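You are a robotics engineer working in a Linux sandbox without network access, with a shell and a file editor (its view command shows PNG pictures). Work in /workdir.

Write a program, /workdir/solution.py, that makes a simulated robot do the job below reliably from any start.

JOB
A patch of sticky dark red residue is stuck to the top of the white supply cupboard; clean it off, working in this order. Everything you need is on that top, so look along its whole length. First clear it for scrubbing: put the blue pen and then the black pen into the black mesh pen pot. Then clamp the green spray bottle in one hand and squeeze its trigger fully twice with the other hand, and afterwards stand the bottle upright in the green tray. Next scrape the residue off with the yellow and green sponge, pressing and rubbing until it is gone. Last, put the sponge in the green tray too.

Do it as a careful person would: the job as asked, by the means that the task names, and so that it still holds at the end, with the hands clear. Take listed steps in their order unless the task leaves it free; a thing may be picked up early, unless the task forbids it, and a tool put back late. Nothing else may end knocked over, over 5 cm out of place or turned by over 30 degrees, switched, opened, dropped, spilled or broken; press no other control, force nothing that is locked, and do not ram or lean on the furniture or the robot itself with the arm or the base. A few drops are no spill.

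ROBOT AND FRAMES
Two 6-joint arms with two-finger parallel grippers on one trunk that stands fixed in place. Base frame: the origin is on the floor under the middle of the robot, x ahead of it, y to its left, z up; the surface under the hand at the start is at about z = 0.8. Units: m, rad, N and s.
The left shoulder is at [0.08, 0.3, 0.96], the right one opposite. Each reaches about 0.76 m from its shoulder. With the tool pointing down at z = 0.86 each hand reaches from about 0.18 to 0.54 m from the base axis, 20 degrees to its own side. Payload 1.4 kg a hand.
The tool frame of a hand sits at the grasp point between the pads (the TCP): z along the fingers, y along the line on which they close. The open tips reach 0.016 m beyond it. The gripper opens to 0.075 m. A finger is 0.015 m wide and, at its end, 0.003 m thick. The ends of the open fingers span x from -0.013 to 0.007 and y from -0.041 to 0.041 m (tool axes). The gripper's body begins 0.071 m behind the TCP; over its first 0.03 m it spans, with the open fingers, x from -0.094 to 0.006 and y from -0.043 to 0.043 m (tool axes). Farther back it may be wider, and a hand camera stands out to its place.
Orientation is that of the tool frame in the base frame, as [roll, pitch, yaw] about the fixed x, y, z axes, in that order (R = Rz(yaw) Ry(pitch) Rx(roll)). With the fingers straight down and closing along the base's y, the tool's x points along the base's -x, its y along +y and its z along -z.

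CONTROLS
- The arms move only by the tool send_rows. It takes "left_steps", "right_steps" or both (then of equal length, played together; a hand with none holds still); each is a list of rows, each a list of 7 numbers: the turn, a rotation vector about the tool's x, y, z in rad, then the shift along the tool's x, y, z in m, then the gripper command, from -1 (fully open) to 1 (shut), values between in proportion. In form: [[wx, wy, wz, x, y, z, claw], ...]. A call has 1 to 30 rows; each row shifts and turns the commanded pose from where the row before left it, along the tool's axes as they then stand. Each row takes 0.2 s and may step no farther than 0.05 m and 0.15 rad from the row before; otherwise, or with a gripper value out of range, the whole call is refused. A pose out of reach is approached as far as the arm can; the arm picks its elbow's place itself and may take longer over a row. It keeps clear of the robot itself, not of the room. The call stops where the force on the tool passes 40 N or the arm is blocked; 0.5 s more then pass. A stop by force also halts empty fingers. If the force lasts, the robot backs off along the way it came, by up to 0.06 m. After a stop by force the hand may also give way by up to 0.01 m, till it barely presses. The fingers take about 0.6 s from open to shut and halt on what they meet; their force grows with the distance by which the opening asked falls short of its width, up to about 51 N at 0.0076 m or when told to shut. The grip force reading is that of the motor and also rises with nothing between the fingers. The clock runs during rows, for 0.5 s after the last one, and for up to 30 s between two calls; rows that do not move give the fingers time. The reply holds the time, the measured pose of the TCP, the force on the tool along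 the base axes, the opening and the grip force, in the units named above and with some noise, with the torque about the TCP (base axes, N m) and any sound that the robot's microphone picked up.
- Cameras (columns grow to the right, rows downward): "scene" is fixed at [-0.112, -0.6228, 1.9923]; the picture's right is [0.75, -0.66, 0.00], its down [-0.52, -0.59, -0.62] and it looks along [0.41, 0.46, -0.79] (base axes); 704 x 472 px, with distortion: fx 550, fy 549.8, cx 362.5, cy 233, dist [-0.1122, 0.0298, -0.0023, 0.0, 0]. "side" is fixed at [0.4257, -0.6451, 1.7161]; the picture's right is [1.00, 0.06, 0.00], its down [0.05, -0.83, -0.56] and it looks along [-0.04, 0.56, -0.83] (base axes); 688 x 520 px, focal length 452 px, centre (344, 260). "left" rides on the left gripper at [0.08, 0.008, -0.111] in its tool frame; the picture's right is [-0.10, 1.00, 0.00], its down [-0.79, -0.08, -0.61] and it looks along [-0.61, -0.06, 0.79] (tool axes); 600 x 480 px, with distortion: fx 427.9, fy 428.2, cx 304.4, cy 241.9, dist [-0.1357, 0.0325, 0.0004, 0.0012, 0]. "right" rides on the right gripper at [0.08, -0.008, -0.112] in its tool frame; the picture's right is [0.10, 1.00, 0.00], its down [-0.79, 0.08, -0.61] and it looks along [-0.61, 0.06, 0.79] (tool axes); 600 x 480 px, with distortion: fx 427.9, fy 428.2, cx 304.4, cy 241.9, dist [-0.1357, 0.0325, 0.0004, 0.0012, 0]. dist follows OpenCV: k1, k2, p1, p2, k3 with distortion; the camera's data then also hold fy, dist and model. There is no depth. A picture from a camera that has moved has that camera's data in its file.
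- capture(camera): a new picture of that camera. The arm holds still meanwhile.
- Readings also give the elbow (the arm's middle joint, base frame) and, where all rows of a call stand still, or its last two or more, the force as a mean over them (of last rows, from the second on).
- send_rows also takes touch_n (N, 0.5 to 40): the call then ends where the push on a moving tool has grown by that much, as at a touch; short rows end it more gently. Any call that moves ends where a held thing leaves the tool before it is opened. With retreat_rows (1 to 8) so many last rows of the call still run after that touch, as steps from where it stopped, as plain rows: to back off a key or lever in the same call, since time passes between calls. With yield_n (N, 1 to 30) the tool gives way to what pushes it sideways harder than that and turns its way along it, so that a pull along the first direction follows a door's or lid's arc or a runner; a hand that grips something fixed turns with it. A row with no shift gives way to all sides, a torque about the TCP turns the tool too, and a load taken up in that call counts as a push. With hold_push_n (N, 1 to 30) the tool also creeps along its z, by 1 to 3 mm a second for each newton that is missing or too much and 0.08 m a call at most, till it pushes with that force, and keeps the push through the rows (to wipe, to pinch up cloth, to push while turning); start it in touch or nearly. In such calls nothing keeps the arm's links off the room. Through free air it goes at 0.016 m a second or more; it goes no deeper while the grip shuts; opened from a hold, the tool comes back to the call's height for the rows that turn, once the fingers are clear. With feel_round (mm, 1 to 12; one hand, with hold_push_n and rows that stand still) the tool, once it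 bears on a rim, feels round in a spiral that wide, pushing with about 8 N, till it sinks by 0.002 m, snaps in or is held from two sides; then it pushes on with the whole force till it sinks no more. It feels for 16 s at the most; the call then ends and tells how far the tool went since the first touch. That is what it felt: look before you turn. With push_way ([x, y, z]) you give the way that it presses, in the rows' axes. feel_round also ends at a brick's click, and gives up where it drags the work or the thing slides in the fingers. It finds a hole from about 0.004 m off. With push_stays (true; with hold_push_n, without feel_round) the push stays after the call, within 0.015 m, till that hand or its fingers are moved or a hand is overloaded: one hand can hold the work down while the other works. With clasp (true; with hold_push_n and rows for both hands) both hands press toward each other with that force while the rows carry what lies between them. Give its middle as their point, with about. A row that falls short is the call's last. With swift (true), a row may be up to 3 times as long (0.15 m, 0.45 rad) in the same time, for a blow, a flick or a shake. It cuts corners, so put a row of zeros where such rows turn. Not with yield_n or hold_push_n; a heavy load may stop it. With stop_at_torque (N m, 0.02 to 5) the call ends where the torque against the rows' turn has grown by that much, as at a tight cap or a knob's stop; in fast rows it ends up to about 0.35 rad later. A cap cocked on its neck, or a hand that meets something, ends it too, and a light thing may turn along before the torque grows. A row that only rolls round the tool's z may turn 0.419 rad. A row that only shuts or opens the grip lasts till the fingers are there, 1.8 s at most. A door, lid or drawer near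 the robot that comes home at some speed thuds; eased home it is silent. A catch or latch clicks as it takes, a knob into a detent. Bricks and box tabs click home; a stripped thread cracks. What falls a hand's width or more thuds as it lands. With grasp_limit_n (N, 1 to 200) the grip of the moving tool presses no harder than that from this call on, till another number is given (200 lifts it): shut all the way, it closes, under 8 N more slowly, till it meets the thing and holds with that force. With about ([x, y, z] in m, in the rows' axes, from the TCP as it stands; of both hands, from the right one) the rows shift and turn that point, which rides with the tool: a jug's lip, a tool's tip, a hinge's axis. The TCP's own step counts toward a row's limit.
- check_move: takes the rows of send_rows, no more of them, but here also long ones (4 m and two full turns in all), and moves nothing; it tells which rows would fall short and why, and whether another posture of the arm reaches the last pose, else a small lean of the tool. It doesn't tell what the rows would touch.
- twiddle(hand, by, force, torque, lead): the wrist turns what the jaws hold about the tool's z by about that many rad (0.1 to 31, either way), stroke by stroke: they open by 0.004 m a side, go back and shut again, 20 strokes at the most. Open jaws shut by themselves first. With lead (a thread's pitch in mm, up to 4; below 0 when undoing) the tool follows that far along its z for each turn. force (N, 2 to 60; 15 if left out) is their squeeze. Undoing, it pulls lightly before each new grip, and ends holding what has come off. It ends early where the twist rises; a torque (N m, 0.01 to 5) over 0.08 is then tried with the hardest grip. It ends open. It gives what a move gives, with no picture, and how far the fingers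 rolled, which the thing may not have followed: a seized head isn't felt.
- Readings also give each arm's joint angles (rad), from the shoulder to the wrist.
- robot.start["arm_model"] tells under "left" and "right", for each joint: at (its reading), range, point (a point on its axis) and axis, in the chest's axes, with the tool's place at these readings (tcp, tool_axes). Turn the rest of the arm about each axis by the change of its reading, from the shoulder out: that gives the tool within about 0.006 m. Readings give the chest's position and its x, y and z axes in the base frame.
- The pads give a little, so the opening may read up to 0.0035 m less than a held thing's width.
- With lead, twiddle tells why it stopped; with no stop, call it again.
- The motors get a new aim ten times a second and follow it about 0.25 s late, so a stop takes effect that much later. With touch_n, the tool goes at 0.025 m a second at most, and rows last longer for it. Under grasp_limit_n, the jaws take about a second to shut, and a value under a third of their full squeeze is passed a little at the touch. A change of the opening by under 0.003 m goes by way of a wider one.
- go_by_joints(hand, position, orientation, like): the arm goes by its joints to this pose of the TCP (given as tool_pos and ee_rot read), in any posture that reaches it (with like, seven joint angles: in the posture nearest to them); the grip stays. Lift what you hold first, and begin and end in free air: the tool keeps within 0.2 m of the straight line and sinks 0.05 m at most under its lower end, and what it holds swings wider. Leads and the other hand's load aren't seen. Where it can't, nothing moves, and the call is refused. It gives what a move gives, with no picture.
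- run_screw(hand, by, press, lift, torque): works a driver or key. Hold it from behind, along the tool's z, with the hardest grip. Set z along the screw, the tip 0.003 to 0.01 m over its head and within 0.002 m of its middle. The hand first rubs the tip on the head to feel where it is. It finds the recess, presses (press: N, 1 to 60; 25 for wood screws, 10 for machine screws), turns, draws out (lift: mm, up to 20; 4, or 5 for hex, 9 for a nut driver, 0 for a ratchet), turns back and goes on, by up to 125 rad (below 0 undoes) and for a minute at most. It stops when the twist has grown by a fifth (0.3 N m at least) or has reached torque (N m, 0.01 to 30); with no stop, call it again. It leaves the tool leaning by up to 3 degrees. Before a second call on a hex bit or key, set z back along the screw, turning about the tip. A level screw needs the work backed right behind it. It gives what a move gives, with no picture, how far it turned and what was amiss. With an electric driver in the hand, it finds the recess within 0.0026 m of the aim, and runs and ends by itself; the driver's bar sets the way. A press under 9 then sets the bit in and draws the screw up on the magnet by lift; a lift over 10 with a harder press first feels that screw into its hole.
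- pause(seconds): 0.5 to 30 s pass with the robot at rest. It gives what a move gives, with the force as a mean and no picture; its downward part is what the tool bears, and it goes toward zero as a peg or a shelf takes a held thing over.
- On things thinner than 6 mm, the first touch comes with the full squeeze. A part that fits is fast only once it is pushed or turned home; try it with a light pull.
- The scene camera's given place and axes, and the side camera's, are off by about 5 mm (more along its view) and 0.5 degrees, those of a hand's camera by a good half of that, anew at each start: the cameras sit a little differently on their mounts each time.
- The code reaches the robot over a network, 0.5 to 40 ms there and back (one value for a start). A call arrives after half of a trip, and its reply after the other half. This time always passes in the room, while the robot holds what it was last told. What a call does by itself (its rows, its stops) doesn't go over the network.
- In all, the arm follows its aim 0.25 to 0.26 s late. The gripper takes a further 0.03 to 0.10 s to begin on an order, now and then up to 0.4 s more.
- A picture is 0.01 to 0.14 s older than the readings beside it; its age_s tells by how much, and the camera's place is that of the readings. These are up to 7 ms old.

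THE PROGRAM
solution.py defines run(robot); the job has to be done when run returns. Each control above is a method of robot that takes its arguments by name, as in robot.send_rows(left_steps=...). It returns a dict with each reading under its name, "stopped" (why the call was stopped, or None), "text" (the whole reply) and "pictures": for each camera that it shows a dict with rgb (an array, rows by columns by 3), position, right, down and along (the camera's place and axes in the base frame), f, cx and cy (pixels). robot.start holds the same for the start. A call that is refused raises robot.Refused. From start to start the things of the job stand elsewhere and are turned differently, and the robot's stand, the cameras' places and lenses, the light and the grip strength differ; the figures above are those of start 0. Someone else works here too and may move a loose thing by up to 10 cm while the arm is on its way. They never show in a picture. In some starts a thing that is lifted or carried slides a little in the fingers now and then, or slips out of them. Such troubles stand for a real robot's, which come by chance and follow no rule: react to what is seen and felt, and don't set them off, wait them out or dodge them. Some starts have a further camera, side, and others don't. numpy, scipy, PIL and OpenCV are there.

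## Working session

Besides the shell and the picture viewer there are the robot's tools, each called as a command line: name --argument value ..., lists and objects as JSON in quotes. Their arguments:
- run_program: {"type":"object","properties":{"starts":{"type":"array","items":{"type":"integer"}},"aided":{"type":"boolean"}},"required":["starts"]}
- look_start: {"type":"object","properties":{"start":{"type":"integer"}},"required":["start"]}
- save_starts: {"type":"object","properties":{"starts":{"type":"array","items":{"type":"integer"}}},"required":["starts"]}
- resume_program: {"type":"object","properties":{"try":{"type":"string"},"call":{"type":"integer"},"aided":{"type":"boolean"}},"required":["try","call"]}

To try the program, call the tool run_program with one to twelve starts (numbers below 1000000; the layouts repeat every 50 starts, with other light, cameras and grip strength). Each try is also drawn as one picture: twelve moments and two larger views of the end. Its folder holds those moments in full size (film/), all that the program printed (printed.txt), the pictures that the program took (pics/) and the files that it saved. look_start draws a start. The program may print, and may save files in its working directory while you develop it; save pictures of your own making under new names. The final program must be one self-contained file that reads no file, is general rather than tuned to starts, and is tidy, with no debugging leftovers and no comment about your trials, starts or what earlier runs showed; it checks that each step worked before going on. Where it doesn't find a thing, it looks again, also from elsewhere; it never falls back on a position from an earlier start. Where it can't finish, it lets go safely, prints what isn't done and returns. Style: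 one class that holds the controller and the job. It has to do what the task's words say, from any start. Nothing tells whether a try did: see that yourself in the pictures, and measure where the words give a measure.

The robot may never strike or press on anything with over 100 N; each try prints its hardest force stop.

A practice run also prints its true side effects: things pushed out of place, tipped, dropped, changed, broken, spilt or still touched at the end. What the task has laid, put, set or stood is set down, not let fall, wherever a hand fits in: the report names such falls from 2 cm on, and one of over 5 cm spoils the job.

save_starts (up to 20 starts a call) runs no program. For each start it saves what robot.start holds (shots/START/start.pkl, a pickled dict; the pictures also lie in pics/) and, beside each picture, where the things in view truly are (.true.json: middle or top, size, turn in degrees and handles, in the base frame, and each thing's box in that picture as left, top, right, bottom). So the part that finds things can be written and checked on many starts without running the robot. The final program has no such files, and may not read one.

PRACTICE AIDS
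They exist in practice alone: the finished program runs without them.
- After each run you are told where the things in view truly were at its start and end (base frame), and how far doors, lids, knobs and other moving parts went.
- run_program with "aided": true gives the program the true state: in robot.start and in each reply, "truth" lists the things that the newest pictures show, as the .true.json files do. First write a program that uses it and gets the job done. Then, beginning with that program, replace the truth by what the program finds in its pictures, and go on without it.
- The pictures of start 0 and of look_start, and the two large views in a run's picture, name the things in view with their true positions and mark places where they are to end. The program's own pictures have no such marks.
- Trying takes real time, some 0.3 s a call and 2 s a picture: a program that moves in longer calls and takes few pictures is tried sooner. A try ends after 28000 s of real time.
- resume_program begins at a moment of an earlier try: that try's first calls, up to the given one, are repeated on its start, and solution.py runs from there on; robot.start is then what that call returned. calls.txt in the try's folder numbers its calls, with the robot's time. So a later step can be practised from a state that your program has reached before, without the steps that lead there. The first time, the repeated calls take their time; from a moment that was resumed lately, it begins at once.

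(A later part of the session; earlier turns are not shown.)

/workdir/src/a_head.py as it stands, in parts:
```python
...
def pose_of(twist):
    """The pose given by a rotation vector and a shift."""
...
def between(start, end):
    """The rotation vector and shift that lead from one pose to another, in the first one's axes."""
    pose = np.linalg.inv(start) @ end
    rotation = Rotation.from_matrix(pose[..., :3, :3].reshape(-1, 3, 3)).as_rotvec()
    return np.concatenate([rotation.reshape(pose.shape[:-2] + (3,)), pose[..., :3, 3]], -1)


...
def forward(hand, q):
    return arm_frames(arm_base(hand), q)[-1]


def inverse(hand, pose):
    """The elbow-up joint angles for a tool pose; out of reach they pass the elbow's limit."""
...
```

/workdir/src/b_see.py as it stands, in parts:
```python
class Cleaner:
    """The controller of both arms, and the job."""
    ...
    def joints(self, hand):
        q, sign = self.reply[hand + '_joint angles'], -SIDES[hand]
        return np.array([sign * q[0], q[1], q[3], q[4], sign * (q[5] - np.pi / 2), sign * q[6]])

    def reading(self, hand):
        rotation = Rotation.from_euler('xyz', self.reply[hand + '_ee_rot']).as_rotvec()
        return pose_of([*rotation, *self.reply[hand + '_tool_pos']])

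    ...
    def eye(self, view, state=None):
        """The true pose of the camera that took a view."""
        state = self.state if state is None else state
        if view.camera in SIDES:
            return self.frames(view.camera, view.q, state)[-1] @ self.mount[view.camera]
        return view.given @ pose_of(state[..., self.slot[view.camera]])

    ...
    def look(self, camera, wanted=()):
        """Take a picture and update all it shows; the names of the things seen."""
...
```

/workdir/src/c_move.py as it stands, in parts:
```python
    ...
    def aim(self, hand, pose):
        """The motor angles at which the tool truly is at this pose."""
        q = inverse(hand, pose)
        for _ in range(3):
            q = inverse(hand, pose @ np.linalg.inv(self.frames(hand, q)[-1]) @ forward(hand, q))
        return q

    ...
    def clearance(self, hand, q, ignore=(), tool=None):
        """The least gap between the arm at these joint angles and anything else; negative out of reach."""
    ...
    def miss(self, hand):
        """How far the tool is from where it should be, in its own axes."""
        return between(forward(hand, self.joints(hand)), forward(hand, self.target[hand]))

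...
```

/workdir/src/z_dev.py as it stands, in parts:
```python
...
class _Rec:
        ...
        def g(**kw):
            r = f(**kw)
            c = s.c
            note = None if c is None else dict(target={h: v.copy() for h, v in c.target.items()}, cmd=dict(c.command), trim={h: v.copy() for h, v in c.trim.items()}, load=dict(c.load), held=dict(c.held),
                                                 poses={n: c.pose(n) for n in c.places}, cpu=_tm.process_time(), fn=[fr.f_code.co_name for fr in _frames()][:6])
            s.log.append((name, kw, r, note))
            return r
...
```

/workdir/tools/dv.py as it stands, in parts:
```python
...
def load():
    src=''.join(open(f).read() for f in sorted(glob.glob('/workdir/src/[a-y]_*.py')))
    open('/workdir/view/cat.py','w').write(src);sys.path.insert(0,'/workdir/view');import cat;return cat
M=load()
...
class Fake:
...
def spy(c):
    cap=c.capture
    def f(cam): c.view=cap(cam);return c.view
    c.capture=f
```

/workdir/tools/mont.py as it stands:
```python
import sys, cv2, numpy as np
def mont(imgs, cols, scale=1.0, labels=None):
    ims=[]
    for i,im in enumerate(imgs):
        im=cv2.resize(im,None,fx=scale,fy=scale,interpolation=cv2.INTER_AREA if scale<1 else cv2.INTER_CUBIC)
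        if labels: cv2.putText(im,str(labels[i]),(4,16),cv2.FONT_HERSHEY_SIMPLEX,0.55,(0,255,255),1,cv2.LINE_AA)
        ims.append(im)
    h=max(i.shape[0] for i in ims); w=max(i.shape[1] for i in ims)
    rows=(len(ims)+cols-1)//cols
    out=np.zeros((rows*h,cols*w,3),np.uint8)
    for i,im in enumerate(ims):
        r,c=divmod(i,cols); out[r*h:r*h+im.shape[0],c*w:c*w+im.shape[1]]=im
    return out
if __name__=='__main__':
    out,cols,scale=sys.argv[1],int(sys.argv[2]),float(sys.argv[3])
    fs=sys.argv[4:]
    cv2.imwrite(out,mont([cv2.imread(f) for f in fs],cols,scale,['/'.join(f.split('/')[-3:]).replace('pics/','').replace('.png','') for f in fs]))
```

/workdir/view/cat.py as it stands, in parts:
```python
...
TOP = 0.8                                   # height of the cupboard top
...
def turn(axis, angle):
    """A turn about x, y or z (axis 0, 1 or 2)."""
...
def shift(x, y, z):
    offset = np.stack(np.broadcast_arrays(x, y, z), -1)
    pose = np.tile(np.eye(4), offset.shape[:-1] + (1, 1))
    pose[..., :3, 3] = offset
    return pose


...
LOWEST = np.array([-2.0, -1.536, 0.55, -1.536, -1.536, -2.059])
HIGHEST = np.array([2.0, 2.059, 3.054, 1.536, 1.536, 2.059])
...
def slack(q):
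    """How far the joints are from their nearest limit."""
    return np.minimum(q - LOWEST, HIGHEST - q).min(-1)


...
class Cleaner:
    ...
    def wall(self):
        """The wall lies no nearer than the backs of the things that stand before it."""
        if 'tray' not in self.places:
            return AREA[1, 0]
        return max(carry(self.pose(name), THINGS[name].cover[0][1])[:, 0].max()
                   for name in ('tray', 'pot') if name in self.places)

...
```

```bash
cd /workdir; cat src/c_move.py src/z_dev.py tools/build.sh tools/dv.py tools/x_survey.py; cat /tmp/t1.py
```

```text
    # ------------------------------------------------------------ planning

    def aim(self, hand, pose):
        """The motor angles at which the tool truly is at this pose."""
        q = inverse(hand, pose)
        for _ in range(3):
            q = inverse(hand, pose @ np.linalg.inv(self.frames(hand, q)[-1]) @ forward(hand, q))
        return q

    def obstacles(self, ignore=()):
        """The furniture, the robot's trunk and the things not held, as blocks."""
        floor, wall = np.eye(4), self.wall() if 'tray' in self.places else 0.68
        blocks = [block(floor, [(0.2, -2, 0), (2, 2, TOP - 0.1 * ('top' in ignore))]),
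                  block(floor, [(wall, -2, 0), (2, 2, 3)]),
                  block(floor, [(-0.1, -0.45, 0), (0.18, 0.45, 0.89)]),
                  block(floor, [(-0.075, -0.035, 0), (-0.005, 0.035, 1.5)], True),
                  block(floor, [(-0.12, -0.13, 1.47), (0.1, 0.13, 1.8)])]
        blocks += [block(arm_base(hand), [(-0.045, -0.045, -0.1), (0.045, 0.045, 0.04)], True) for hand in SIDES]
        if 'bottle' not in self.places:
            blocks.append(block(floor, [(0.25, -0.45, 0), (1, 0.35, TOP + 0.23)]))
        for name in self.places.keys() - set(ignore) - {held[0] for held in self.held.values()}:
            if name == 'tray':
                for x, y in ((1, 1), (-1, -1)):
                    blocks.append(block(self.pose(name), np.array([(0.1, 0.13, 0), (0.094, -0.13, 0.05)]) * (x, y, 1)))
                    blocks.append(block(self.pose(name), np.array([(0.1, 0.13, 0), (-0.1, 0.124, 0.05)]) * (x, y, 1)))
            else:
                blocks += [block(self.pose(name), corners, name in ('pot', 'bottle') and len(corners) > 8)
                           for _, corners in THINGS[name].cover]
        return blocks

    def tool_spheres(self, hand):
        """Spheres round the hand and what it holds."""
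        spheres = hand_spheres(self.opening[hand])
        if hand in self.held:
            name, grip = self.held[hand]
            balls = np.array(BULK[name.split()[-1]])
            spheres = np.vstack([spheres, np.c_[carry(grip, balls[:, :3]), balls[:, 3]]])
        return spheres

    def clearance(self, hand, q, ignore=(), tool=None):
        """The least gap between the arm at these joint angles and anything else; negative out of reach."""
        centres, radii = self.spheres(hand, q, self.tool_spheres(hand) if tool is None else tool)
        least = (gaps(centres[..., 2:, :], self.obstacles(ignore)) - radii[2:]).min(-1)
        pairs = [(centres[..., 14:, :], radii[14:], centres[..., :9, :], radii[:9] - 0.02)]
        if 'arm' not in ignore:
            other = OTHER[hand]
            pairs.append((centres, radii) + self.spheres(other, self.joints(other), self.tool_spheres(other)))
        for near, near_radii, far, far_radii in pairs:
            squares = ((near ** 2).sum(-1)[..., :, None] + (far ** 2).sum(-1)[..., None, :]
                       - 2 * near @ np.swapaxes(far, -1, -2))
            least = np.minimum(least, (np.sqrt(np.abs(squares)) - near_radii[:, None] - far_radii).min((-1, -2)))
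        return np.where(slack(q) > 0.03, least, -1)

    def route(self, hand, goal):
        """Corners of a path through the joints that keeps clear of everything, or None."""
        ends = np.array([self.target[hand], goal])
        room = self.clearance(hand, ends) - 0.003
        tips = forward(hand, ends)[:, :3, 3]

        def free(start, end):
            q = np.linspace(start, end, 3 + int(np.abs(end - start).max() / 0.04))
            away = np.linalg.norm(forward(hand, q)[:, None, :3, 3] - tips, axis=-1)
            away = np.maximum(away, 0.1 * np.abs(q[:, None] - ends).max(-1))
            return (self.clearance(hand, q) > np.minimum((room + 0.25 * away).min(1), 0.035)).all()

        if free(*ends):
            return [goal]
        vias = ends[0] + self.rng.uniform(-0.1, 1.1, (1500, 6)) * (goal - ends[0])
        vias += self.rng.uniform(0, 1, (1500, 1)) * self.rng.normal((0, -0.5, -0.1, -0.2, 0, 0), 0.5, (1500, 6))
        vias = vias[self.clearance(hand, vias) > 0.04]
        lengths = np.linalg.norm((vias[:, None] - ends) * (1.5, 1.5, 1.5, 1, 0.7, 0.5), axis=-1).sum(1)
        outward, inward = [], []
        for via in vias[np.argsort(lengths)][:300:2]:
            leaves, arrives = free(ends[0], via), free(via, goal)
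            if leaves and arrives:
                return [via, goal]
            outward += [via] * bool(leaves)
            inward += [via] * bool(arrives)
        return next(([first, second, goal] for first in outward[:25] for second in inward[:25]
                     if free(first, second)), None)

    def viewpoint(self, hand, points, distance):
        """Joint angles from which the hand's camera shows these points well, from a new side."""
        count, rng = 6000, self.rng
        ray = turn(2, rng.uniform(-np.pi, np.pi, count)) @ turn(1, np.pi - rng.uniform(0, 0.9, count))
        eyes = (shift(*points.mean(0)) @ ray @ turn(2, rng.uniform(-np.pi, np.pi, count))
                @ shift(0, 0, -distance * rng.uniform(0.8, 1.4, count)) @ turn(0, -rng.uniform(0.1, 0.4, count)))
        q = self.aim(hand, eyes @ np.linalg.inv(self.mount[hand]))
        eyes, q = eyes[slack(q) > 0.1], q[slack(q) > 0.1]
        eyes, q = (part[self.clearance(hand, q) > 0.04] for part in (eyes, q))
        if not len(q):
            return None
        x, y, z = np.moveaxis(carry(np.linalg.inv(eyes), points), -1, 0)
        below = np.where(np.abs(x / z) < 0.2, 0.15 * (self.opening[hand] > 0.06), np.abs(x / z) * 0.6 - 0.2)
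        shown = (np.abs(x / z) < 0.62) & (y / z > -0.48) & (y / z < below - 0.1)
        if 'bottle' in self.places:
            rays = points + np.linspace(0.1, 0.7, 8)[:, None, None, None] * (eyes[:, None, :3, 3] - points)
            shown &= gaps(rays, [block(self.pose('bottle'), [(-0.04, -0.025, 0), (0.05, 0.025, 0.225)])]).min(0) > 0
        score = shown.mean(1) - 0.2 * z.mean(1) / distance - 0.03 * np.linalg.norm(q - self.target[hand], axis=1)
        for used in self.viewpoints[-4:]:
            score -= 0.3 * np.exp(-np.linalg.norm(eyes[:, :3, 3] - used, axis=1) / 0.1)
        self.viewpoints.append(eyes[score.argmax(), :3, 3])
        return q[score.argmax()]

    # ------------------------------------------------------------ moving

    def give(self, hand, q):
        """How far the soft joints give way under the hand's load."""
        weight, point = self.load[hand]
        nudged = q[..., None, :] + np.vstack([np.zeros(6), 1e-5 * np.eye(6)])
        heights = carry(forward(hand, nudged), [point])[..., 0, 2]
        return weight * (heights[..., 1:] - heights[..., :1]) / 1e-5 / STIFFNESS

    def send(self, hand, poses, **options):
        """Command these tool poses, one a row. False if the robot stopped on the way."""
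        claw = 1 - 2 * self.opening[hand] / FULL_OPENING
        for first in range(0, len(poses), 30):
            chain = np.array([self.command[hand], *poses[first:first + 30]])
            rows = [[*map(float, step), float(claw)] for step in between(chain[:-1], chain[1:])]
            self.reply = self.robot.send_rows(**{hand + '_steps': rows}, **options)
            self.command[hand] = chain[-1]
            if self.reply['stopped'] or 'out of reach' in self.reply['text']:
                self.command[hand], self.target[hand] = self.reading(hand), self.joints(hand)
                self.trim[hand] = np.zeros(6)
                return False
        return True

    def follow(self, hand, path, pace=1.0):
        """Run along closely spaced joint angles, making up for load and friction."""
        ways = []
        for step in np.diff(np.vstack([self.target[hand], path]), axis=0):
            self.drift[hand] = np.clip(self.drift[hand] + step / 0.002, -1, 1)
            ways.append(self.drift[hand])
        give = self.give(hand, path)
        q = path + give + self.trim[hand] + np.array(ways) * (FRICTION + 0.15 * np.abs(give))
        q = np.vstack([inverse(hand, self.command[hand]), np.clip(q, LOWEST + 0.005, HIGHEST - 0.005)])
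        poses = forward(hand, q)
        steps = between(poses[:-1], poses[1:])
        effort = np.max([np.linalg.norm(steps[:, :3], axis=1) / 0.135, np.linalg.norm(steps[:, 3:], axis=1) / 0.045,
                         np.abs(np.diff(q, axis=0)).max(1) / 0.16], 0) / pace
        clock = np.concatenate([[0], np.cumsum(effort + 1e-9)])
        ticks = np.arange(int(clock[-1]) + 3)
        speeds = np.minimum(np.minimum(ticks + 1, ticks[::-1] + 0.5) / 2.5, 1)
        times = np.cumsum(speeds) * clock[-1] / speeds.sum()
        self.target[hand] = path[-1]
        return self.send(hand, forward(hand, np.transpose([np.interp(times, clock, joint) for joint in q.T])))

    def travel(self, hand, goal, pace=1.0):
        """Go to these joint angles round all obstacles."""
        corners = self.route(hand, goal)
        self.trim[hand] = np.zeros(6)
        if corners is None:
            return False
        return all(self.follow(hand, np.linspace(self.target[hand], corner, 60)[1:], pace) for corner in corners)

    def straight(self, hand, pose, start=None):
        """Joint angles along the straight way of the tool to a pose."""
        start = self.frames(hand, self.target[hand])[-1] if start is None else start
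        return self.aim(hand, start @ pose_of(np.linspace(0, 1, 25)[1:, None] * between(start, pose)))

    def glide(self, hand, pose, pace=0.5):
        """Move the tool straight to a pose."""
        path = self.straight(hand, pose)
        return slack(path).min() > 0 and self.follow(hand, path, pace)

    def miss(self, hand):
        """How far the tool is from where it should be, in its own axes."""
        return between(forward(hand, self.joints(hand)), forward(hand, self.target[hand]))

    def settle(self, hand, tolerance=0.0015, tries=4):
        """In free air, correct the command until the tool is where it should be."""
        for _ in range(tries):
            if np.linalg.norm(self.miss(hand) * (0.1, 0.1, 0.1, 1, 1, 1)) < tolerance:
                break
            error = np.clip(self.target[hand] - self.joints(hand), -0.05, 0.05)
            error[np.abs(error) < 0.1 * FRICTION + 0.001] = 0
            self.trim[hand] += error * np.where(error * self.drift[hand] < 0, 0.3, 1)
            self.drift[hand] = np.where(error == 0, self.drift[hand], np.sign(error))
            self.follow(hand, self.target[hand][None])

    def grip(self, hand, opening, **options):
        """Set the fingers; how far they are open then."""
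        self.opening[hand] = opening
        self.send(hand, [self.command[hand]] * 3, **options)
        return self.reply[hand + '_opening']

    def park(self, hand):
        return self.travel(hand, PARKED * (SIDES[hand], 1, 1, 1, 1, 1))

    def inspect(self, hand, points, distance, wanted=()):
        """Take the hand's camera to where it shows these points, and look."""
        goal = self.viewpoint(hand, points, distance)
        return self.look(hand, wanted) if goal is not None and self.travel(hand, goal) else set()



# ---- practice harness (not part of the program)
import pickle as _pk, time as _tm
class _Rec:
    def __init__(s, robot):
        s._r = robot; s.start = robot.start; s.Refused = robot.Refused; s.log = [('start', {}, robot.start, None)]; s.c = None
    def __getattr__(s, name):
        f = getattr(s._r, name)
        def g(**kw):
            r = f(**kw)
            c = s.c
            note = None if c is None else dict(target={h: v.copy() for h, v in c.target.items()}, cmd=dict(c.command), trim={h: v.copy() for h, v in c.trim.items()}, load=dict(c.load), held=dict(c.held),
                                                 poses={n: c.pose(n) for n in c.places}, cpu=_tm.process_time(), fn=[fr.f_code.co_name for fr in _frames()][:6])
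            s.log.append((name, kw, r, note))
            return r
        return g
def _frames():
    import sys
    fr = sys._getframe(2)
    while fr: 
        yield fr
        fr = fr.f_back
def run(robot):
    rec = _Rec(robot)
    try:
        c = rec.c = Cleaner(rec)
        _main(c)
    finally:
        _pk.dump(rec.log, open('log.pkl', 'wb'))
        print('cpu', round(_tm.process_time()))
#!/bin/bash
cd /workdir
if [ "$1" = final ]; then cat src/[a-y]_*.py > solution.py; else cat src/[a-y]_*.py src/z_dev.py $1 > solution.py; fi
python3 -m py_compile solution.py
"""offline helpers"""
import sys,pickle,json,time,glob,os;sys.path.insert(0,'/workdir/tools')
import numpy as np,cv2
from mont import mont
np.set_printoptions(precision=3,suppress=True,linewidth=200)
def load():
    src=''.join(open(f).read() for f in sorted(glob.glob('/workdir/src/[a-y]_*.py')))
    open('/workdir/view/cat.py','w').write(src);sys.path.insert(0,'/workdir/view');import cat;return cat
M=load()
def truth(things):
    d={};pens=[]
    for t in things:
        n=t['name']
        if 'top' in t: continue
        if n=='pen':
            if not any(np.allclose(t['centre'],p[:3,3]) for p in pens): pens.append(M.shift(*t['centre'])@M.turn(2,np.radians(t['yaw'])))
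        k={'returns tray':'tray','small spray bottle':'bottle','whiteboard wiper':'wiper','pen pot':'pot'}.get(n)
        if k: d[k]=M.shift(*t['centre'][:2],t['foot_top_z'][0])@M.turn(2,np.radians(t['yaw']+180*(k=='bottle')))@M.shift(-.0085*(k=='bottle'),0,0)
        if n=='sponge':
            c=np.array(t['corners']);a,b=c[1]-c[0],c[2]-c[1];a=a if np.linalg.norm(a[:2])>np.linalg.norm(b[:2]) else b
            d['sponge']=M.shift(*t['centre'][:2],t['centre'][2]-.016)@M.turn(2,np.arctan2(a[1],a[0]))
    d['pens']=pens;return d
def start_truth(s): return truth(sum([json.load(open(f))['things'] for f in sorted(glob.glob(f'/workdir/shots/{s}/pics/*.true.json'))[::-1]],[]))
def errors(c,T):
    out=[]
    for n in M.THINGS:
        if n not in c.places: out.append(f'{n[:5]} ----');continue
        p=c.pose(n);t=T.get(n) if 'pen' not in n else min(T['pens'],key=lambda t:np.linalg.norm(t[:3,3]-p[:3,3]),default=None)
        if t is None: out.append(f'{n[:5]} ??');continue
        if n=='black pen': t=t@M.shift(-.004,0,0)
        a=np.degrees(M.heading(p)-M.heading(t));per=360 if n in('bottle','blue pen') else 180;a=0 if n=='pot' else (a+per/2)%per-per/2
        out.append('%s %3.0f %3.0f %3.0f°'%(n[:5],*(1e3*(p-t)[:2,3]),a))
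    return ' | '.join(out)
def picture(c,view,mask=False,scale=1):
    im=np.clip(np.nan_to_num(view.rgb[...,::-1])**.8*200,0,255).astype('uint8');im=cv2.resize(im,None,fx=scale,fy=scale,interpolation=cv2.INTER_CUBIC)
    def dots(parts,pose,maps):
        rim=M.outline(view,parts,pose,3)
        if not rim.count: return
        off,vis=M.edges(view,maps,rim,3)
        for p,o,v in zip(rim.pixels,off,vis):
            if np.abs(p).max()<3000: cv2.circle(im,tuple(np.rint(((p+.5)*scale-.5)*8).astype(int)),5,(160,160,160) if not v else (255,255,0) if abs(o)<1.5 else (0,0,255) if np.isnan(o) else (255,0,255),-1,cv2.LINE_AA,3)
    for n in c.places:
        T=np.linalg.inv(c.eye(view))@c.pose(n);dots(M.THINGS[n].parts,T,c.evidence(view,n,np.linalg.norm(M.carry(T,M.THINGS[n].parts[0][1]).mean(0))))
    if view.camera in M.SIDES: dots(M.gripper(c.reply[view.camera+'_opening']).parts,np.linalg.inv(c.mount[view.camera]),view.maps)
    if mask:
        d=cv2.resize(c.cover(view)[0],im.shape[1::-1],interpolation=cv2.INTER_NEAREST)<50;e=cv2.morphologyEx(d.astype('uint8'),cv2.MORPH_GRADIENT,np.ones((2,2)))>0;im[e]=(0,255,255)
    return im
class Fake:
    def __init__(s,start): s.start=start;s.pic=None
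    def capture(s,camera): return {'pictures':{camera:s.pic}}
def spy(c):
    cap=c.capture
    def f(cam): c.view=cap(cam);return c.view
    c.capture=f
def _main(c):
    for hand in SIDES:
        pic = c.robot.start['pictures'][hand]; g=np.eye(4); g[:3]=np.transpose([pic[k] for k in ('right','down','along','position')])
        c.mount[hand]=np.linalg.inv(c.reading(hand))@g
        c.glide(hand, shift(0,0,.09)@c.tool(hand), 1)
        c.follow(hand, np.linspace(c.target[hand], [0,0,1.5,1.2,0,0], 30))
        print(c.park(hand))
    for cam in c.cameras: print(cam, c.look(cam))
    for hand in SIDES:
        for y in ((0.22,0.0,0.2) if hand=='left' else (-0.33,-0.1,-0.25)):
            P=np.mgrid[0.32:0.73:0.05,y-.15:y+.16:0.05,TOP:TOP+.01].reshape(3,-1).T
            print(hand, c.inspect(hand,P,0.5), c.target[hand].round(2))
        c.travel(hand, c.aim(hand, shift(.36,.1*SIDES[hand],1.12)@turn(2,-.6*SIDES[hand])@turn(1,1.9)))
        for k in range(5):
            c.glide(hand, shift(*c.rng.normal(0,.012 if k<3 else .003,3))@c.frames(hand,c.target[hand])[-1]); c.settle(hand,0.001)
        c.park(hand)
import sys;sys.path.insert(0,'/workdir/tools')
from dv import *
ims=[]
for s in map(int,sys.argv[1:]):
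    st=pickle.load(open(f'shots/{s}/start.pkl','rb'));r=Fake(st);c=M.Cleaner(r);spy(c);T=start_truth(s)
    for cam in('side','scene','left','right'):
        r.pic=st['pictures'][cam];t=time.time();seen=c.look(cam);print(s,cam[:4],'%.1fs'%(time.time()-t),errors(c,T),len(seen));ims.append(picture(c,c.view,True))
cv2.imwrite('view/a.png',mont(ims[:12],4,.75))
```

View /workdir/start0/pics/000_side.png

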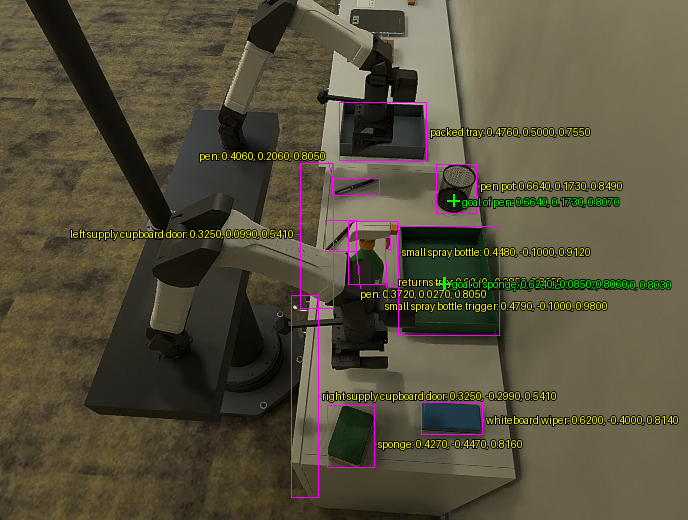

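```bash
cd /workdir; cat > /tmp/t2.py <<'E'
import sys;sys.path.insert(0,'/workdir/tools')
from dv import *
L=pickle.load(open('runs/011_start0/log.pkl','rb'))
r=Fake(L[0][2]);c=M.Cleaner(r);spy(c)
for hand in M.SIDES:
    pic = c.robot.start['pictures'][hand]; g=np.eye(4); g[:3]=np.transpose([pic[k] for k in ('right','down','along','position')])
    c.mount[hand]=np.linalg.inv(c.reading(hand))@g
done=False
for i,(n,kw,rep,note) in enumerate(L[1:]):
    if n=='capture':
        r.pic=rep['pictures'][kw['camera']];print(c.look(kw['camera']));continue
    c.reply=rep;h=list(kw)[0].split('_')[0];c.target=note['target']
    print(i,h,len(kw[h+'_steps']),note['fn'][2:4],rep['stopped'],'err',(c.joints(h)-c.target[h])*1e3,'miss',np.round(c.miss(h)[3:]*1e3,1),'cmd-tgt',np.round((M.inverse(h,note['cmd'][h])-c.target[h])*0,0)[:0], round(note['cpu'],1))
    if c.places and not done:
        pass
E
python3 /tmp/t2.py
```

```text
0 left 5 ['glide', '_main'] None err [-1.     0.408  4.714 -1.122 -2.     0.   ] miss [-0.8  0.  -1.2] cmd-tgt [] 0.8
1 left 6 ['_main', 'run'] None err [ 2.    -3.    13.    -6.     4.796 -0.   ] miss [-2.   0.1 -2. ] cmd-tgt [] 0.8
2 left 12 ['<genexpr>', 'travel'] None err [-3.    -6.     5.     2.     4.796 -2.   ] miss [-1.6  1.7  0.9] cmd-tgt [] 0.8
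3 right 5 ['glide', '_main'] None err [-0.     4.038 -0.944  1.906  0.    -2.   ] miss [-0.2  0.1 -1. ] cmd-tgt [] 0.8
4 right 6 ['_main', 'run'] None err [ 0.     2.     1.    -1.    -4.796  3.   ] miss [-0.1 -0.9 -0.9] cmd-tgt [] 0.8
5 right 12 ['<genexpr>', 'travel'] None err [ 1.    -8.    10.    -3.     2.204 10.   ] miss [-1.8 -0.3  0.4] cmd-tgt [] 0.9
{'black pen', 'wiper', 'bottle', 'sponge', 'tray', 'blue pen'}
{'black pen', 'wiper', 'bottle', 'pot', 'tray', 'blue pen'}
8 left 16 ['<genexpr>', 'travel'] None err [-2.896  9.522  1.332 -1.915 -0.031  0.567] miss [-2.7  1.  -2.7] cmd-tgt [] 6.5
9 left 4 ['glide', '_main'] None err [-2.852  0.94   0.688 -4.717 -5.353  0.808] miss [ 0.6  0.1 -0.5] cmd-tgt [] 6.5
10 left 4 ['glide', '_main'] None err [-4.806  2.752  5.294 -2.946 -6.003 -0.919] miss [-2.4  0.8 -1.2] cmd-tgt [] 6.5
11 left 3 ['settle', '_main'] None err [-0.806  2.752 -6.706 -0.946 -1.003 -0.919] miss [ 2.5  0.3 -0.2] cmd-tgt [] 6.5
12 left 3 ['settle', '_main'] None err [ 1.194 -6.248  2.294 -0.946  3.997 -0.919] miss [0.9 0.2 1.4] cmd-tgt [] 6.5
13 left 3 ['settle', '_main'] None err [ 1.194  4.752 -2.706  4.054 -8.003 -0.919] miss [-1.  -1.7 -0.9] cmd-tgt [] 6.5
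14 left 3 ['settle', '_main'] None err [ 2.194 -2.248  0.294 -2.946  6.997 -0.919] miss [1.2 0.4 0.4] cmd-tgt [] 6.5
15 left 3 ['glide', '_main'] None err [ 0.861 -6.519  1.826 -3.161  5.736 -1.355] miss [1.6 0.6 1.4] cmd-tgt [] 6.5
16 left 3 ['settle', '_main'] None err [ 2.861  3.481  1.826 -3.161 -2.264 -1.355] miss [-1.  -1.2 -1.3] cmd-tgt [] 6.6
17 left 3 ['settle', '_main'] None err [-6.139 -1.519 -9.174 12.839  0.736 -2.355] miss [1.4 2.3 1.9] cmd-tgt [] 6.6
18 left 3 ['settle', '_main'] None err [-0.139 -4.519 -3.174  5.839  5.736 -2.355] miss [1.2 1.  1.7] cmd-tgt [] 6.6
19 left 3 ['settle', '_main'] None err [-0.139  0.481 10.826 -5.161 -1.264  4.645] miss [-3.8 -0.3 -1.3] cmd-tgt [] 6.6
20 left 3 ['glide', '_main'] None err [-2.804  1.757  7.712 -5.803 -8.654  3.009] miss [-2.6 -0.5 -1.3] cmd-tgt [] 6.6
21 left 3 ['settle', '_main'] None err [ 2.196  3.757 -3.288  0.197  6.346  2.009] miss [ 0.4  0.3 -0.7] cmd-tgt [] 6.6
22 left 3 ['settle', '_main'] None err [-4.804 -0.243 -5.288  1.197 -8.654  0.009] miss [2.2 0.3 0.7] cmd-tgt [] 6.6
23 left 3 ['settle', '_main'] None err [ 2.196 -2.243  3.712  0.197  3.346 -1.991] miss [-1.1 -0.2  0.2] cmd-tgt [] 6.6
24 left 3 ['settle', '_main'] None err [-2.804  4.757 -3.288  0.197 -1.654  2.009] miss [ 0.2  0.8 -0.9] cmd-tgt [] 6.6
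25 left 3 ['glide', '_main'] None err [ 1.257  2.336 -1.497  0.669  2.185  3.341] miss [-0.1 -0.2 -0.5] cmd-tgt [] 6.6
26 left 16 ['<genexpr>', 'travel'] None err [-1.    -4.    -5.    -3.     4.796  2.   ] miss [2.7 1.  2.1] cmd-tgt [] 6.7
27 right 16 ['<genexpr>', 'travel'] None err [ -6.104   6.522  -0.668   4.085 -17.969  -9.567] miss [-2.4 -0.4 -1.5] cmd-tgt [] 7.4
28 right 3 ['glide', '_main'] None err [ 2.716  5.057  2.012  3.652  0.624 -0.183] miss [-3.2 -0.9 -1.3] cmd-tgt [] 7.4
29 right 3 ['settle', '_main'] None err [-2.284 -1.943  4.012 -1.348 -5.376 -0.183] miss [-1.  -0.1  0.2] cmd-tgt [] 7.4
30 right 3 ['settle', '_main'] None err [-0.284  4.057  2.012 -8.348  5.624 -2.183] miss [-0.1  1.2 -1.6] cmd-tgt [] 7.5
31 right 3 ['settle', '_main'] None err [ 1.716 -2.943  0.012 -6.348 -3.376 -0.183] miss [ 2.3 -1.2  0.4] cmd-tgt [] 7.5
32 right 3 ['settle', '_main'] None err [-2.284  2.057 -2.988  1.652  7.624  3.817] miss [ 0.4  1.9 -0.2] cmd-tgt [] 7.5
33 right 4 ['glide', '_main'] None err [-4.643 -7.197 -1.347 -2.548 -3.98   3.33 ] miss [3.1 0.7 2. ] cmd-tgt [] 7.5
34 right 3 ['settle', '_main'] None err [  1.357   9.803 -11.347  14.452   3.02   -3.67 ] miss [-0.8  0.2 -1. ] cmd-tgt [] 7.5
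35 right 3 ['settle', '_main'] None err [ 4.357 -5.197  0.653  0.452  0.02  -2.67 ] miss [ 1.  -1.5  1.3] cmd-tgt [] 7.5
36 right 3 ['settle', '_main'] None err [-0.643 -2.197  5.653 -4.548 -3.98  -0.67 ] miss [-0.9 -0.4 -0.1] cmd-tgt [] 7.5
37 right 3 ['settle', '_main'] None err [-2.643  8.803 -4.347  7.452 12.02  -0.67 ] miss [-2.1  3.  -1.6] cmd-tgt [] 7.5
38 right 4 ['glide', '_main'] None err [ 0.56  -0.454 -7.081  8.362  8.961 -1.147] miss [1.3 1.3 1.1] cmd-tgt [] 7.5
39 right 3 ['settle', '_main'] None err [ 2.56  -4.454  3.919 -2.638 -0.039  0.853] miss [-0.  -0.9  0.6] cmd-tgt [] 7.5
40 right 3 ['settle', '_main'] None err [-2.44   7.546  1.919 -0.638 -7.039  0.853] miss [-2.6 -0.3 -2.1] cmd-tgt [] 7.5
41 right 3 ['settle', '_main'] None err [ 4.56  -2.454  1.919  1.362 13.961  0.853] miss [-0.6  0.7  0.5] cmd-tgt [] 7.5
42 right 3 ['settle', '_main'] None err [-1.44   6.546 -2.081  1.362 -1.039  0.853] miss [-1.   0.3 -1.4] cmd-tgt [] 7.5
43 right 3 ['glide', '_main'] None err [ 5.33  -2.921  2.865  0.62   4.668  0.256] miss [-0.7 -1.1  0.5] cmd-tgt [] 7.6
44 right 3 ['settle', '_main'] None err [-1.67   5.079  0.865  0.62   1.668  1.256] miss [-1.8  0.8 -1.3] cmd-tgt [] 7.6
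45 right 3 ['settle', '_main'] None err [-3.67  -1.921 -6.135 -1.38  -7.332 -1.744] miss [3.6 0.1 1. ] cmd-tgt [] 7.6
46 right 3 ['settle', '_main'] None err [ 1.33   5.079  2.865 -3.38   1.668  1.256] miss [-1.8 -0.2 -1.7] cmd-tgt [] 7.6
47 right 3 ['settle', '_main'] None err [-1.67  -4.921  2.865  0.62  -0.332  5.256] miss [-0.2  0.2  1. ] cmd-tgt [] 7.6
48 right 3 ['glide', '_main'] None err [-3.604 -4.936 -0.298 -1.125 -5.001  1.657] miss [1.6 0.3 1.2] cmd-tgt [] 7.6
49 right 3 ['settle', '_main'] None err [ 0.396  2.064  8.702 -5.125 -0.001 -1.343] miss [-3.3 -0.1 -1.5] cmd-tgt [] 7.6
50 right 3 ['settle', '_main'] None err [ 3.396 -1.936 -0.298  1.875  3.999 -1.343] miss [ 0.2 -0.4  0.5] cmd-tgt [] 7.6
51 right 16 ['<genexpr>', 'travel'] None err [ 1.     3.    -5.     7.     7.204  9.   ] miss [-0.3  0.5  0.4] cmd-tgt [] 7.7
```

```bash
cd /workdir; cat > /tmp/t3.py <<'E'
import sys;sys.path.insert(0,'/workdir/tools')
from dv import *
L=pickle.load(open('runs/011_start0/log.pkl','rb'))
r=Fake(L[0][2]);c=M.Cleaner(r);spy(c)
cmd={h:c.reading(h) for h in M.SIDES};prev={h:c.joints(h) for h in M.SIDES};pc=dict(prev)
for i,(n,kw,rep,note) in enumerate(L[1:]):
    if n=='capture': continue
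    c.reply=rep;h=list(kw)[0].split('_')[0]
    for row in kw[h+'_steps']: cmd[h]=cmd[h]@M.pose_of(row[:6])
    qc=M.inverse(h,cmd[h]);q=c.joints(h)
    print(i,h[0],'dcmd',np.round((qc-pc[h])*1e3).astype(int),'dq',np.round((q-prev[h])*1e3).astype(int),'lag',np.round((qc-q)*1e3).astype(int), np.round(1e3*M.between(M.forward(h,q),c.reading(h)),1))
    prev[h]=q;pc[h]=qc
E
python3 /tmp/t3.py
```

```text
0 l dcmd [   0  -38 -313  349    0    0] dq [  -1  -38 -300  342   -2    0] lag [  1   0 -13   7   2   0] [ 0.6 -0.5  0.6 -0.  -0.1 -0. ]
1 l dcmd [   6 -434  196 -202   14   -9] dq [   5 -429  188 -195   14   -5] lag [ 2 -5 -5  0  2 -4] [-0.  -0.4  0.4  0.   0.1 -0.2]
2 l dcmd [1200 -500  200 -200    0    0] dq [1195 -503  192 -192    0   -2] lag [ 7 -2  3 -8  2 -2] [ 0.9 -0.4 -0.1  0.1 -0.1  0. ]
3 r dcmd [   6  -42 -309  348    0    0] dq [   2  -37 -302  344    0   -2] lag [ 4 -5 -7  4  0  2] [-0.5  0.6  1.4 -0.  -0.2  0.4]
4 r dcmd [ -15 -434  189 -210  -14    9] dq [  -7 -429  175 -201  -12   10] lag [ -4 -10   7  -5  -2   1] [-1.3 -0.4  0.2 -0.3 -0.   0.1]
5 r dcmd [-1200  -500   200  -200     0     0] dq [-1199  -510   209  -202     7     7] lag [-5  0 -2 -3 -9 -6] [ 0.1  0.5  1.5 -0.   0.2  0.2]
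8 l dcmd [-1788    40   409  -733    19    14] dq [-1780    40   405  -737    14     9] lag [-1 -2  7 -4  7  3] [ 0.9 -1.3  0.5 -0.1 -0.  -0.2]
9 l dcmd [-44 -54 -50  85 -56 -22] dq [-44 -47 -35  70 -47 -14] lag [-1 -9 -9 11 -2 -5] [ 0.4  0.7 -0.5  0.4 -0.3 -0. ]
10 l dcmd [-87  75 -19 -51 -82 -28] dq [-89  61 -14 -37 -83 -30] lag [  1   5 -13  -3  -1  -3] [ 0.2 -0.3  1.3 -0.  -0.  -0.2]
11 l dcmd [  9 -17  -5  13  16   0] dq [  4   0 -12   2   5   0] lag [  6 -12  -7   8  10  -3] [ 0.3  0.5  0.7  0.3  0.1 -0.1]
12 l dcmd [ 0 -3 18  0  0  0] dq [ 2 -9  9  0  5  0] lag [ 4 -5  2  8  5 -3] [ 0.3  1.3  0.7  0.5  0.1 -0. ]
13 l dcmd [  0  18 -17   0 -15   0] dq [  0  11  -5   5 -12   0] lag [ 4  2 -9  3  2 -3] [-0.5 -2.2 -0.5 -0.2 -0.3 -0.2]
14 l dcmd [  0 -17  17 -13  16   0] dq [ 1 -7  3 -7 15  0] lag [ 3 -9  5 -3  3 -3] [-1.4  0.2 -1.2 -0.3  0.3  0. ]
15 l dcmd [  1 -38  33  16   1   1] dq [  0 -42  35   4   0   0] lag [ 5 -5  3  9  4 -2] [-1.6 -0.8 -0.2 -0.1  0.3  0.1]
16 l dcmd [  0  18 -17   3 -16   0] dq [ 2 10  0  0 -8  0] lag [  3   3 -14  12  -3  -2] [ 0.6 -1.5 -0.  -0.4 -0.1 -0.1]
17 l dcmd [ -9 -17  -2   3  15   0] dq [ -9  -5 -11  16   3  -1] lag [ 3 -9 -4 -1  8 -1] [-2.2  0.4 -0.3  0.1  0.2  0.2]
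18 l dcmd [ 10   0  19 -16   0   8] dq [ 6 -3  6 -7  5  0] lag [  7  -6   8 -10   3   7] [-0.3 -0.8 -0.2 -0.  -0.5  0.1]
19 l dcmd [  0  17   3  -6 -16   2] dq [  0   5  14 -11  -7   7] lag [ 7  7 -2 -5 -5  2] [-0.3 -0.5 -1.2 -0.5 -0.   0.1]
20 l dcmd [-21   6 -19  -1 -13 -12] dq [-16   7  -7  -2 -20  -6] lag [  1   5 -15  -4   2  -4] [ 0.2  1.2  1.4 -0.1 -0.1  0.3]
21 l dcmd [ 9  0 -8 14 17 -3] dq [  5   2 -11   6  15  -1] lag [  5   3 -12   4   3  -6] [-0.2 -0.3 -0.5 -0.4  0.4 -0. ]
22 l dcmd [ -9 -17  17   0 -16  -2] dq [ -7  -4  -2   1 -15  -2] lag [  3 -10   7   3   3  -6] [-1.4  2.2  0.8  0.6  0.2  0.1]
23 l dcmd [ 9  0  5  0 17  0] dq [ 7 -2  9 -1 12 -2] lag [ 6 -8  3  4  7 -4] [ 1.3  0.8  0.4  0.1 -0.3  0.4]
24 l dcmd [ -9  17 -17   0 -15   9] dq [-5  7 -7  0 -5  4] lag [ 2  2 -7  4 -3  1] [ 0.5  1.   0.3  0.3 -0.3  0.1]
25 l dcmd [ -4  18 -14 -16  -4  -4] dq [  0  16 -12  -4   0   0] lag [-2  4 -9 -9 -7 -3] [-0.4 -1.  -0.3 -0.  -0.3  0.3]
26 l dcmd [1932  -46 -369  715  132   45] dq [1925  -38 -375  697  123   40] lag [ 5 -4 -3  9  2  2] [-0.4  0.6 -0.  -0.   0.1  0.3]
27 r dcmd [1788   40  409 -733  -19  -14] dq [1773   39  398 -726  -39  -26] lag [ 10   1   9 -10  11   6] [-0.6 -0.2  0.8 -0.2  0.1 -0.2]
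28 r dcmd [-31   2  15 -18 -22  -7] dq [-14   1  18 -18  -3   2] lag [ -7   3   6 -10  -8  -4] [-1.6  0.9 -1.2  0.3  0.4  0.2]
29 r dcmd [ -3 -18 -17  -4   0   0] dq [-5 -7  2 -5 -6  0] lag [ -4  -8 -13  -8  -2  -4] [ 1.1 -2.  -0.8 -0.4 -0.1 -0.3]
30 r dcmd [ 9 17 -4  0 16  0] dq [ 2  6 -2 -7 11 -2] lag [  2   3 -15  -1   3  -2] [ 1.3 -0.2  1.  -0.4  0.2 -0.2]
31 r dcmd [  0 -17  -2  15 -16   9] dq [ 2 -7 -2  2 -9  2] lag [  0  -7 -15  11  -4   5] [-1.  -2.1 -0.7 -0.7 -0.  -0.6]
32 r dcmd [-9 17  0  6 15  0] dq [-4  5 -3  8 11  4] lag [ -4   5 -12  10   0   1] [-0.7 -0.2 -0.2 -0.2  0.6 -0. ]
33 r dcmd [-42 -56 -29  69 -53 -22] dq [-44 -49 -27  65 -51 -14] lag [ -2  -2 -13  14  -2  -7] [ 0.6  0.7 -0.6  0.5  0.2  0.1]
34 r dcmd [ 9 18  0  3 15 -3] dq [  6  17 -10  17   7  -7] lag [ 1 -1 -3 -1  6 -3] [ 2.1 -0.4  0.6  0.1 -0.4  0.1]
35 r dcmd [  0 -19  19 -16 -15   9] dq [  3 -15  12 -14  -3   1] lag [-2 -5  4 -3 -6  5] [-0.4 -0.3  1.  -0.1  0.  -0.1]
36 r dcmd [-9 18  0  0  0  3] dq [-5  3  5 -5 -4  2] lag [-6 10 -1  2 -2  6] [ 1.2 -0.2  0.4  0.2 -0.1 -0. ]
37 r dcmd [  0   2 -18  13  15   0] dq [ -2  11 -10  12  16   0] lag [-4  1 -9  3 -3  6] [-0.5 -2.6  0.7 -0.7  0.3 -0.3]
38 r dcmd [ 59 -70  85 -28  48  16] dq [ 54 -63  66 -15  45  16] lag [  1  -6  10 -10   0   6] [ 1.8  1.7  0.1  0.2 -0.1 -0.1]
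39 r dcmd [  0   0   7  -8 -17   0] dq [  2  -4  11 -11  -9   2] lag [-1 -2  6 -7 -7  4] [ 0.3  0.8 -0.1  0.2  0.   0.1]
40 r dcmd [ -9  17 -17  13   0   0] dq [-5 12 -2  2 -7  0] lag [-5  3 -9  4  0  4] [ 1.5  0.8 -0.8  0.3 -0.3  0. ]
41 r dcmd [  9 -18  -2   0  16   0] dq [  7 -10   0   2  21   0] lag [ -3  -5 -11   2  -5   4] [ 1.4 -0.4  0.1 -0.3  0.1 -0.1]
42 r dcmd [ -9  17  -2   0 -18   0] dq [ -6   9  -4   0 -15   0] lag [-6  3 -9  2 -8  4] [-0.6  1.8 -0.4  0.4  0.2  0.1]
43 r dcmd [-20 -33  34  -5 -19 -14] dq [-13 -26  23  -2 -13  -7] lag [-13  -4   2  -1 -14  -3] [ 2.6 -1.   0.3 -0.6 -0.6 -0.3]
44 r dcmd [ -5  17 -17   0  -5   0] dq [-7  8 -2  0 -3  1] lag [-12   5 -13  -1 -16  -4] [-0.6  1.  -0.7  0.1  0.1  0.1]
45 r dcmd [  9 -18   0   0   0   0] dq [-2 -7 -7 -2 -9 -3] lag [-1 -5 -6  1 -7 -1] [-0.4  1.1  0.3  0.4  0.1  0.1]
46 r dcmd [ 4 17 18  0 16  9] dq [ 5  7  9 -2  9  3] lag [-2  4  3  3  1  4] [ 0.1 -1.   1.   0.5  0.  -0.1]
47 r dcmd [  0 -18 -17   7   0   0] dq [ -3 -10   0   4  -2   4] lag [  1  -3 -14   6   3   0] [ 0.7  0.  -0.8 -0.   0.   0.4]
48 r dcmd [  5 -14  42 -24   5   2] dq [  3 -14  23 -14   0  -2] lag [ 3 -3  6 -4  7  4] [ 0.8  0.   0.8  0.4 -0.1 -0.2]
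49 r dcmd [ 4 17  0  0  5 -8] dq [ 4  7  9 -4  5 -3] lag [ 2  7 -3  0  7 -2] [ 0.9 -0.1 -1.3 -0.5 -0.1 -0.2]
50 r dcmd [  0 -17 -19  14   0   0] dq [ 3 -4 -9  7  4  0] lag [ -1  -5 -13   6   3  -2] [-0.2 -1.1 -1.  -0.3  0.2 -0.3]
51 r dcmd [-1758   112  -503   709    46    23] dq [-1754   102  -513   716    49    26] lag [-5  5 -3 -1  0 -5] [-0.2 -0.4  0.2 -0.4 -0.1  0.1]
```

```bash
cd /workdir; cat > /tmp/t4.py <<'E'
import sys;sys.path.insert(0,'/workdir/tools')
from dv import *
from cat import *
L=pickle.load(open('runs/011_start0/log.pkl','rb'))
r=Fake(L[0][2]);c=M.Cleaner(r);spy(c)
for hand in M.SIDES:
    pic = c.robot.start['pictures'][hand]; g=np.eye(4); g[:3]=np.transpose([pic[k] for k in ('right','down','along','position')])
    c.mount[hand]=np.linalg.inv(c.reading(hand))@g
for i,(n,kw,rep,note) in enumerate(L[1:9]):
    if n=='capture':
        r.pic=rep['pictures'][kw['camera']];print(c.look(kw['camera']));continue
    c.reply=rep;c.target=note['target']
self=c;hand='left';y=.22;distance=.5
points=np.mgrid[0.32:0.73:0.05,y-.15:y+.16:0.05,TOP:TOP+.01].reshape(3,-1).T
count, rng = 6000, self.rng
ray = turn(2, rng.uniform(-np.pi, np.pi, count)) @ turn(1, np.pi - rng.uniform(0, 0.9, count))
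eyes = (shift(*points.mean(0)) @ ray @ turn(2, rng.uniform(-np.pi, np.pi, count))
        @ shift(0, 0, -distance * rng.uniform(0.8, 1.4, count)) @ turn(0, -rng.uniform(0.1, 0.4, count)))
q = self.aim(hand, eyes @ np.linalg.inv(self.mount[hand]))
print((slack(q)>.1).sum(),((q>LOWEST)&(q<HIGHEST)).mean(0))
q=q[slack(q)>.1];print(np.sort(c.clearance(hand,q))[::-1][:20], c.wall())
E
python3 /tmp/t4.py
```

```text
{'tray', 'sponge', 'black pen', 'wiper', 'bottle', 'blue pen'}
{'tray', 'black pen', 'wiper', 'bottle', 'pot', 'blue pen'}
183 [0.998 1.    0.191 0.1   1.    0.727]
[0.035 0.035 0.035 0.035 0.035 0.035 0.035 0.035 0.035 0.035 0.035 0.035 0.035 0.035 0.035 0.035 0.035 0.035 0.035 0.035] 0.7304389009159952
```

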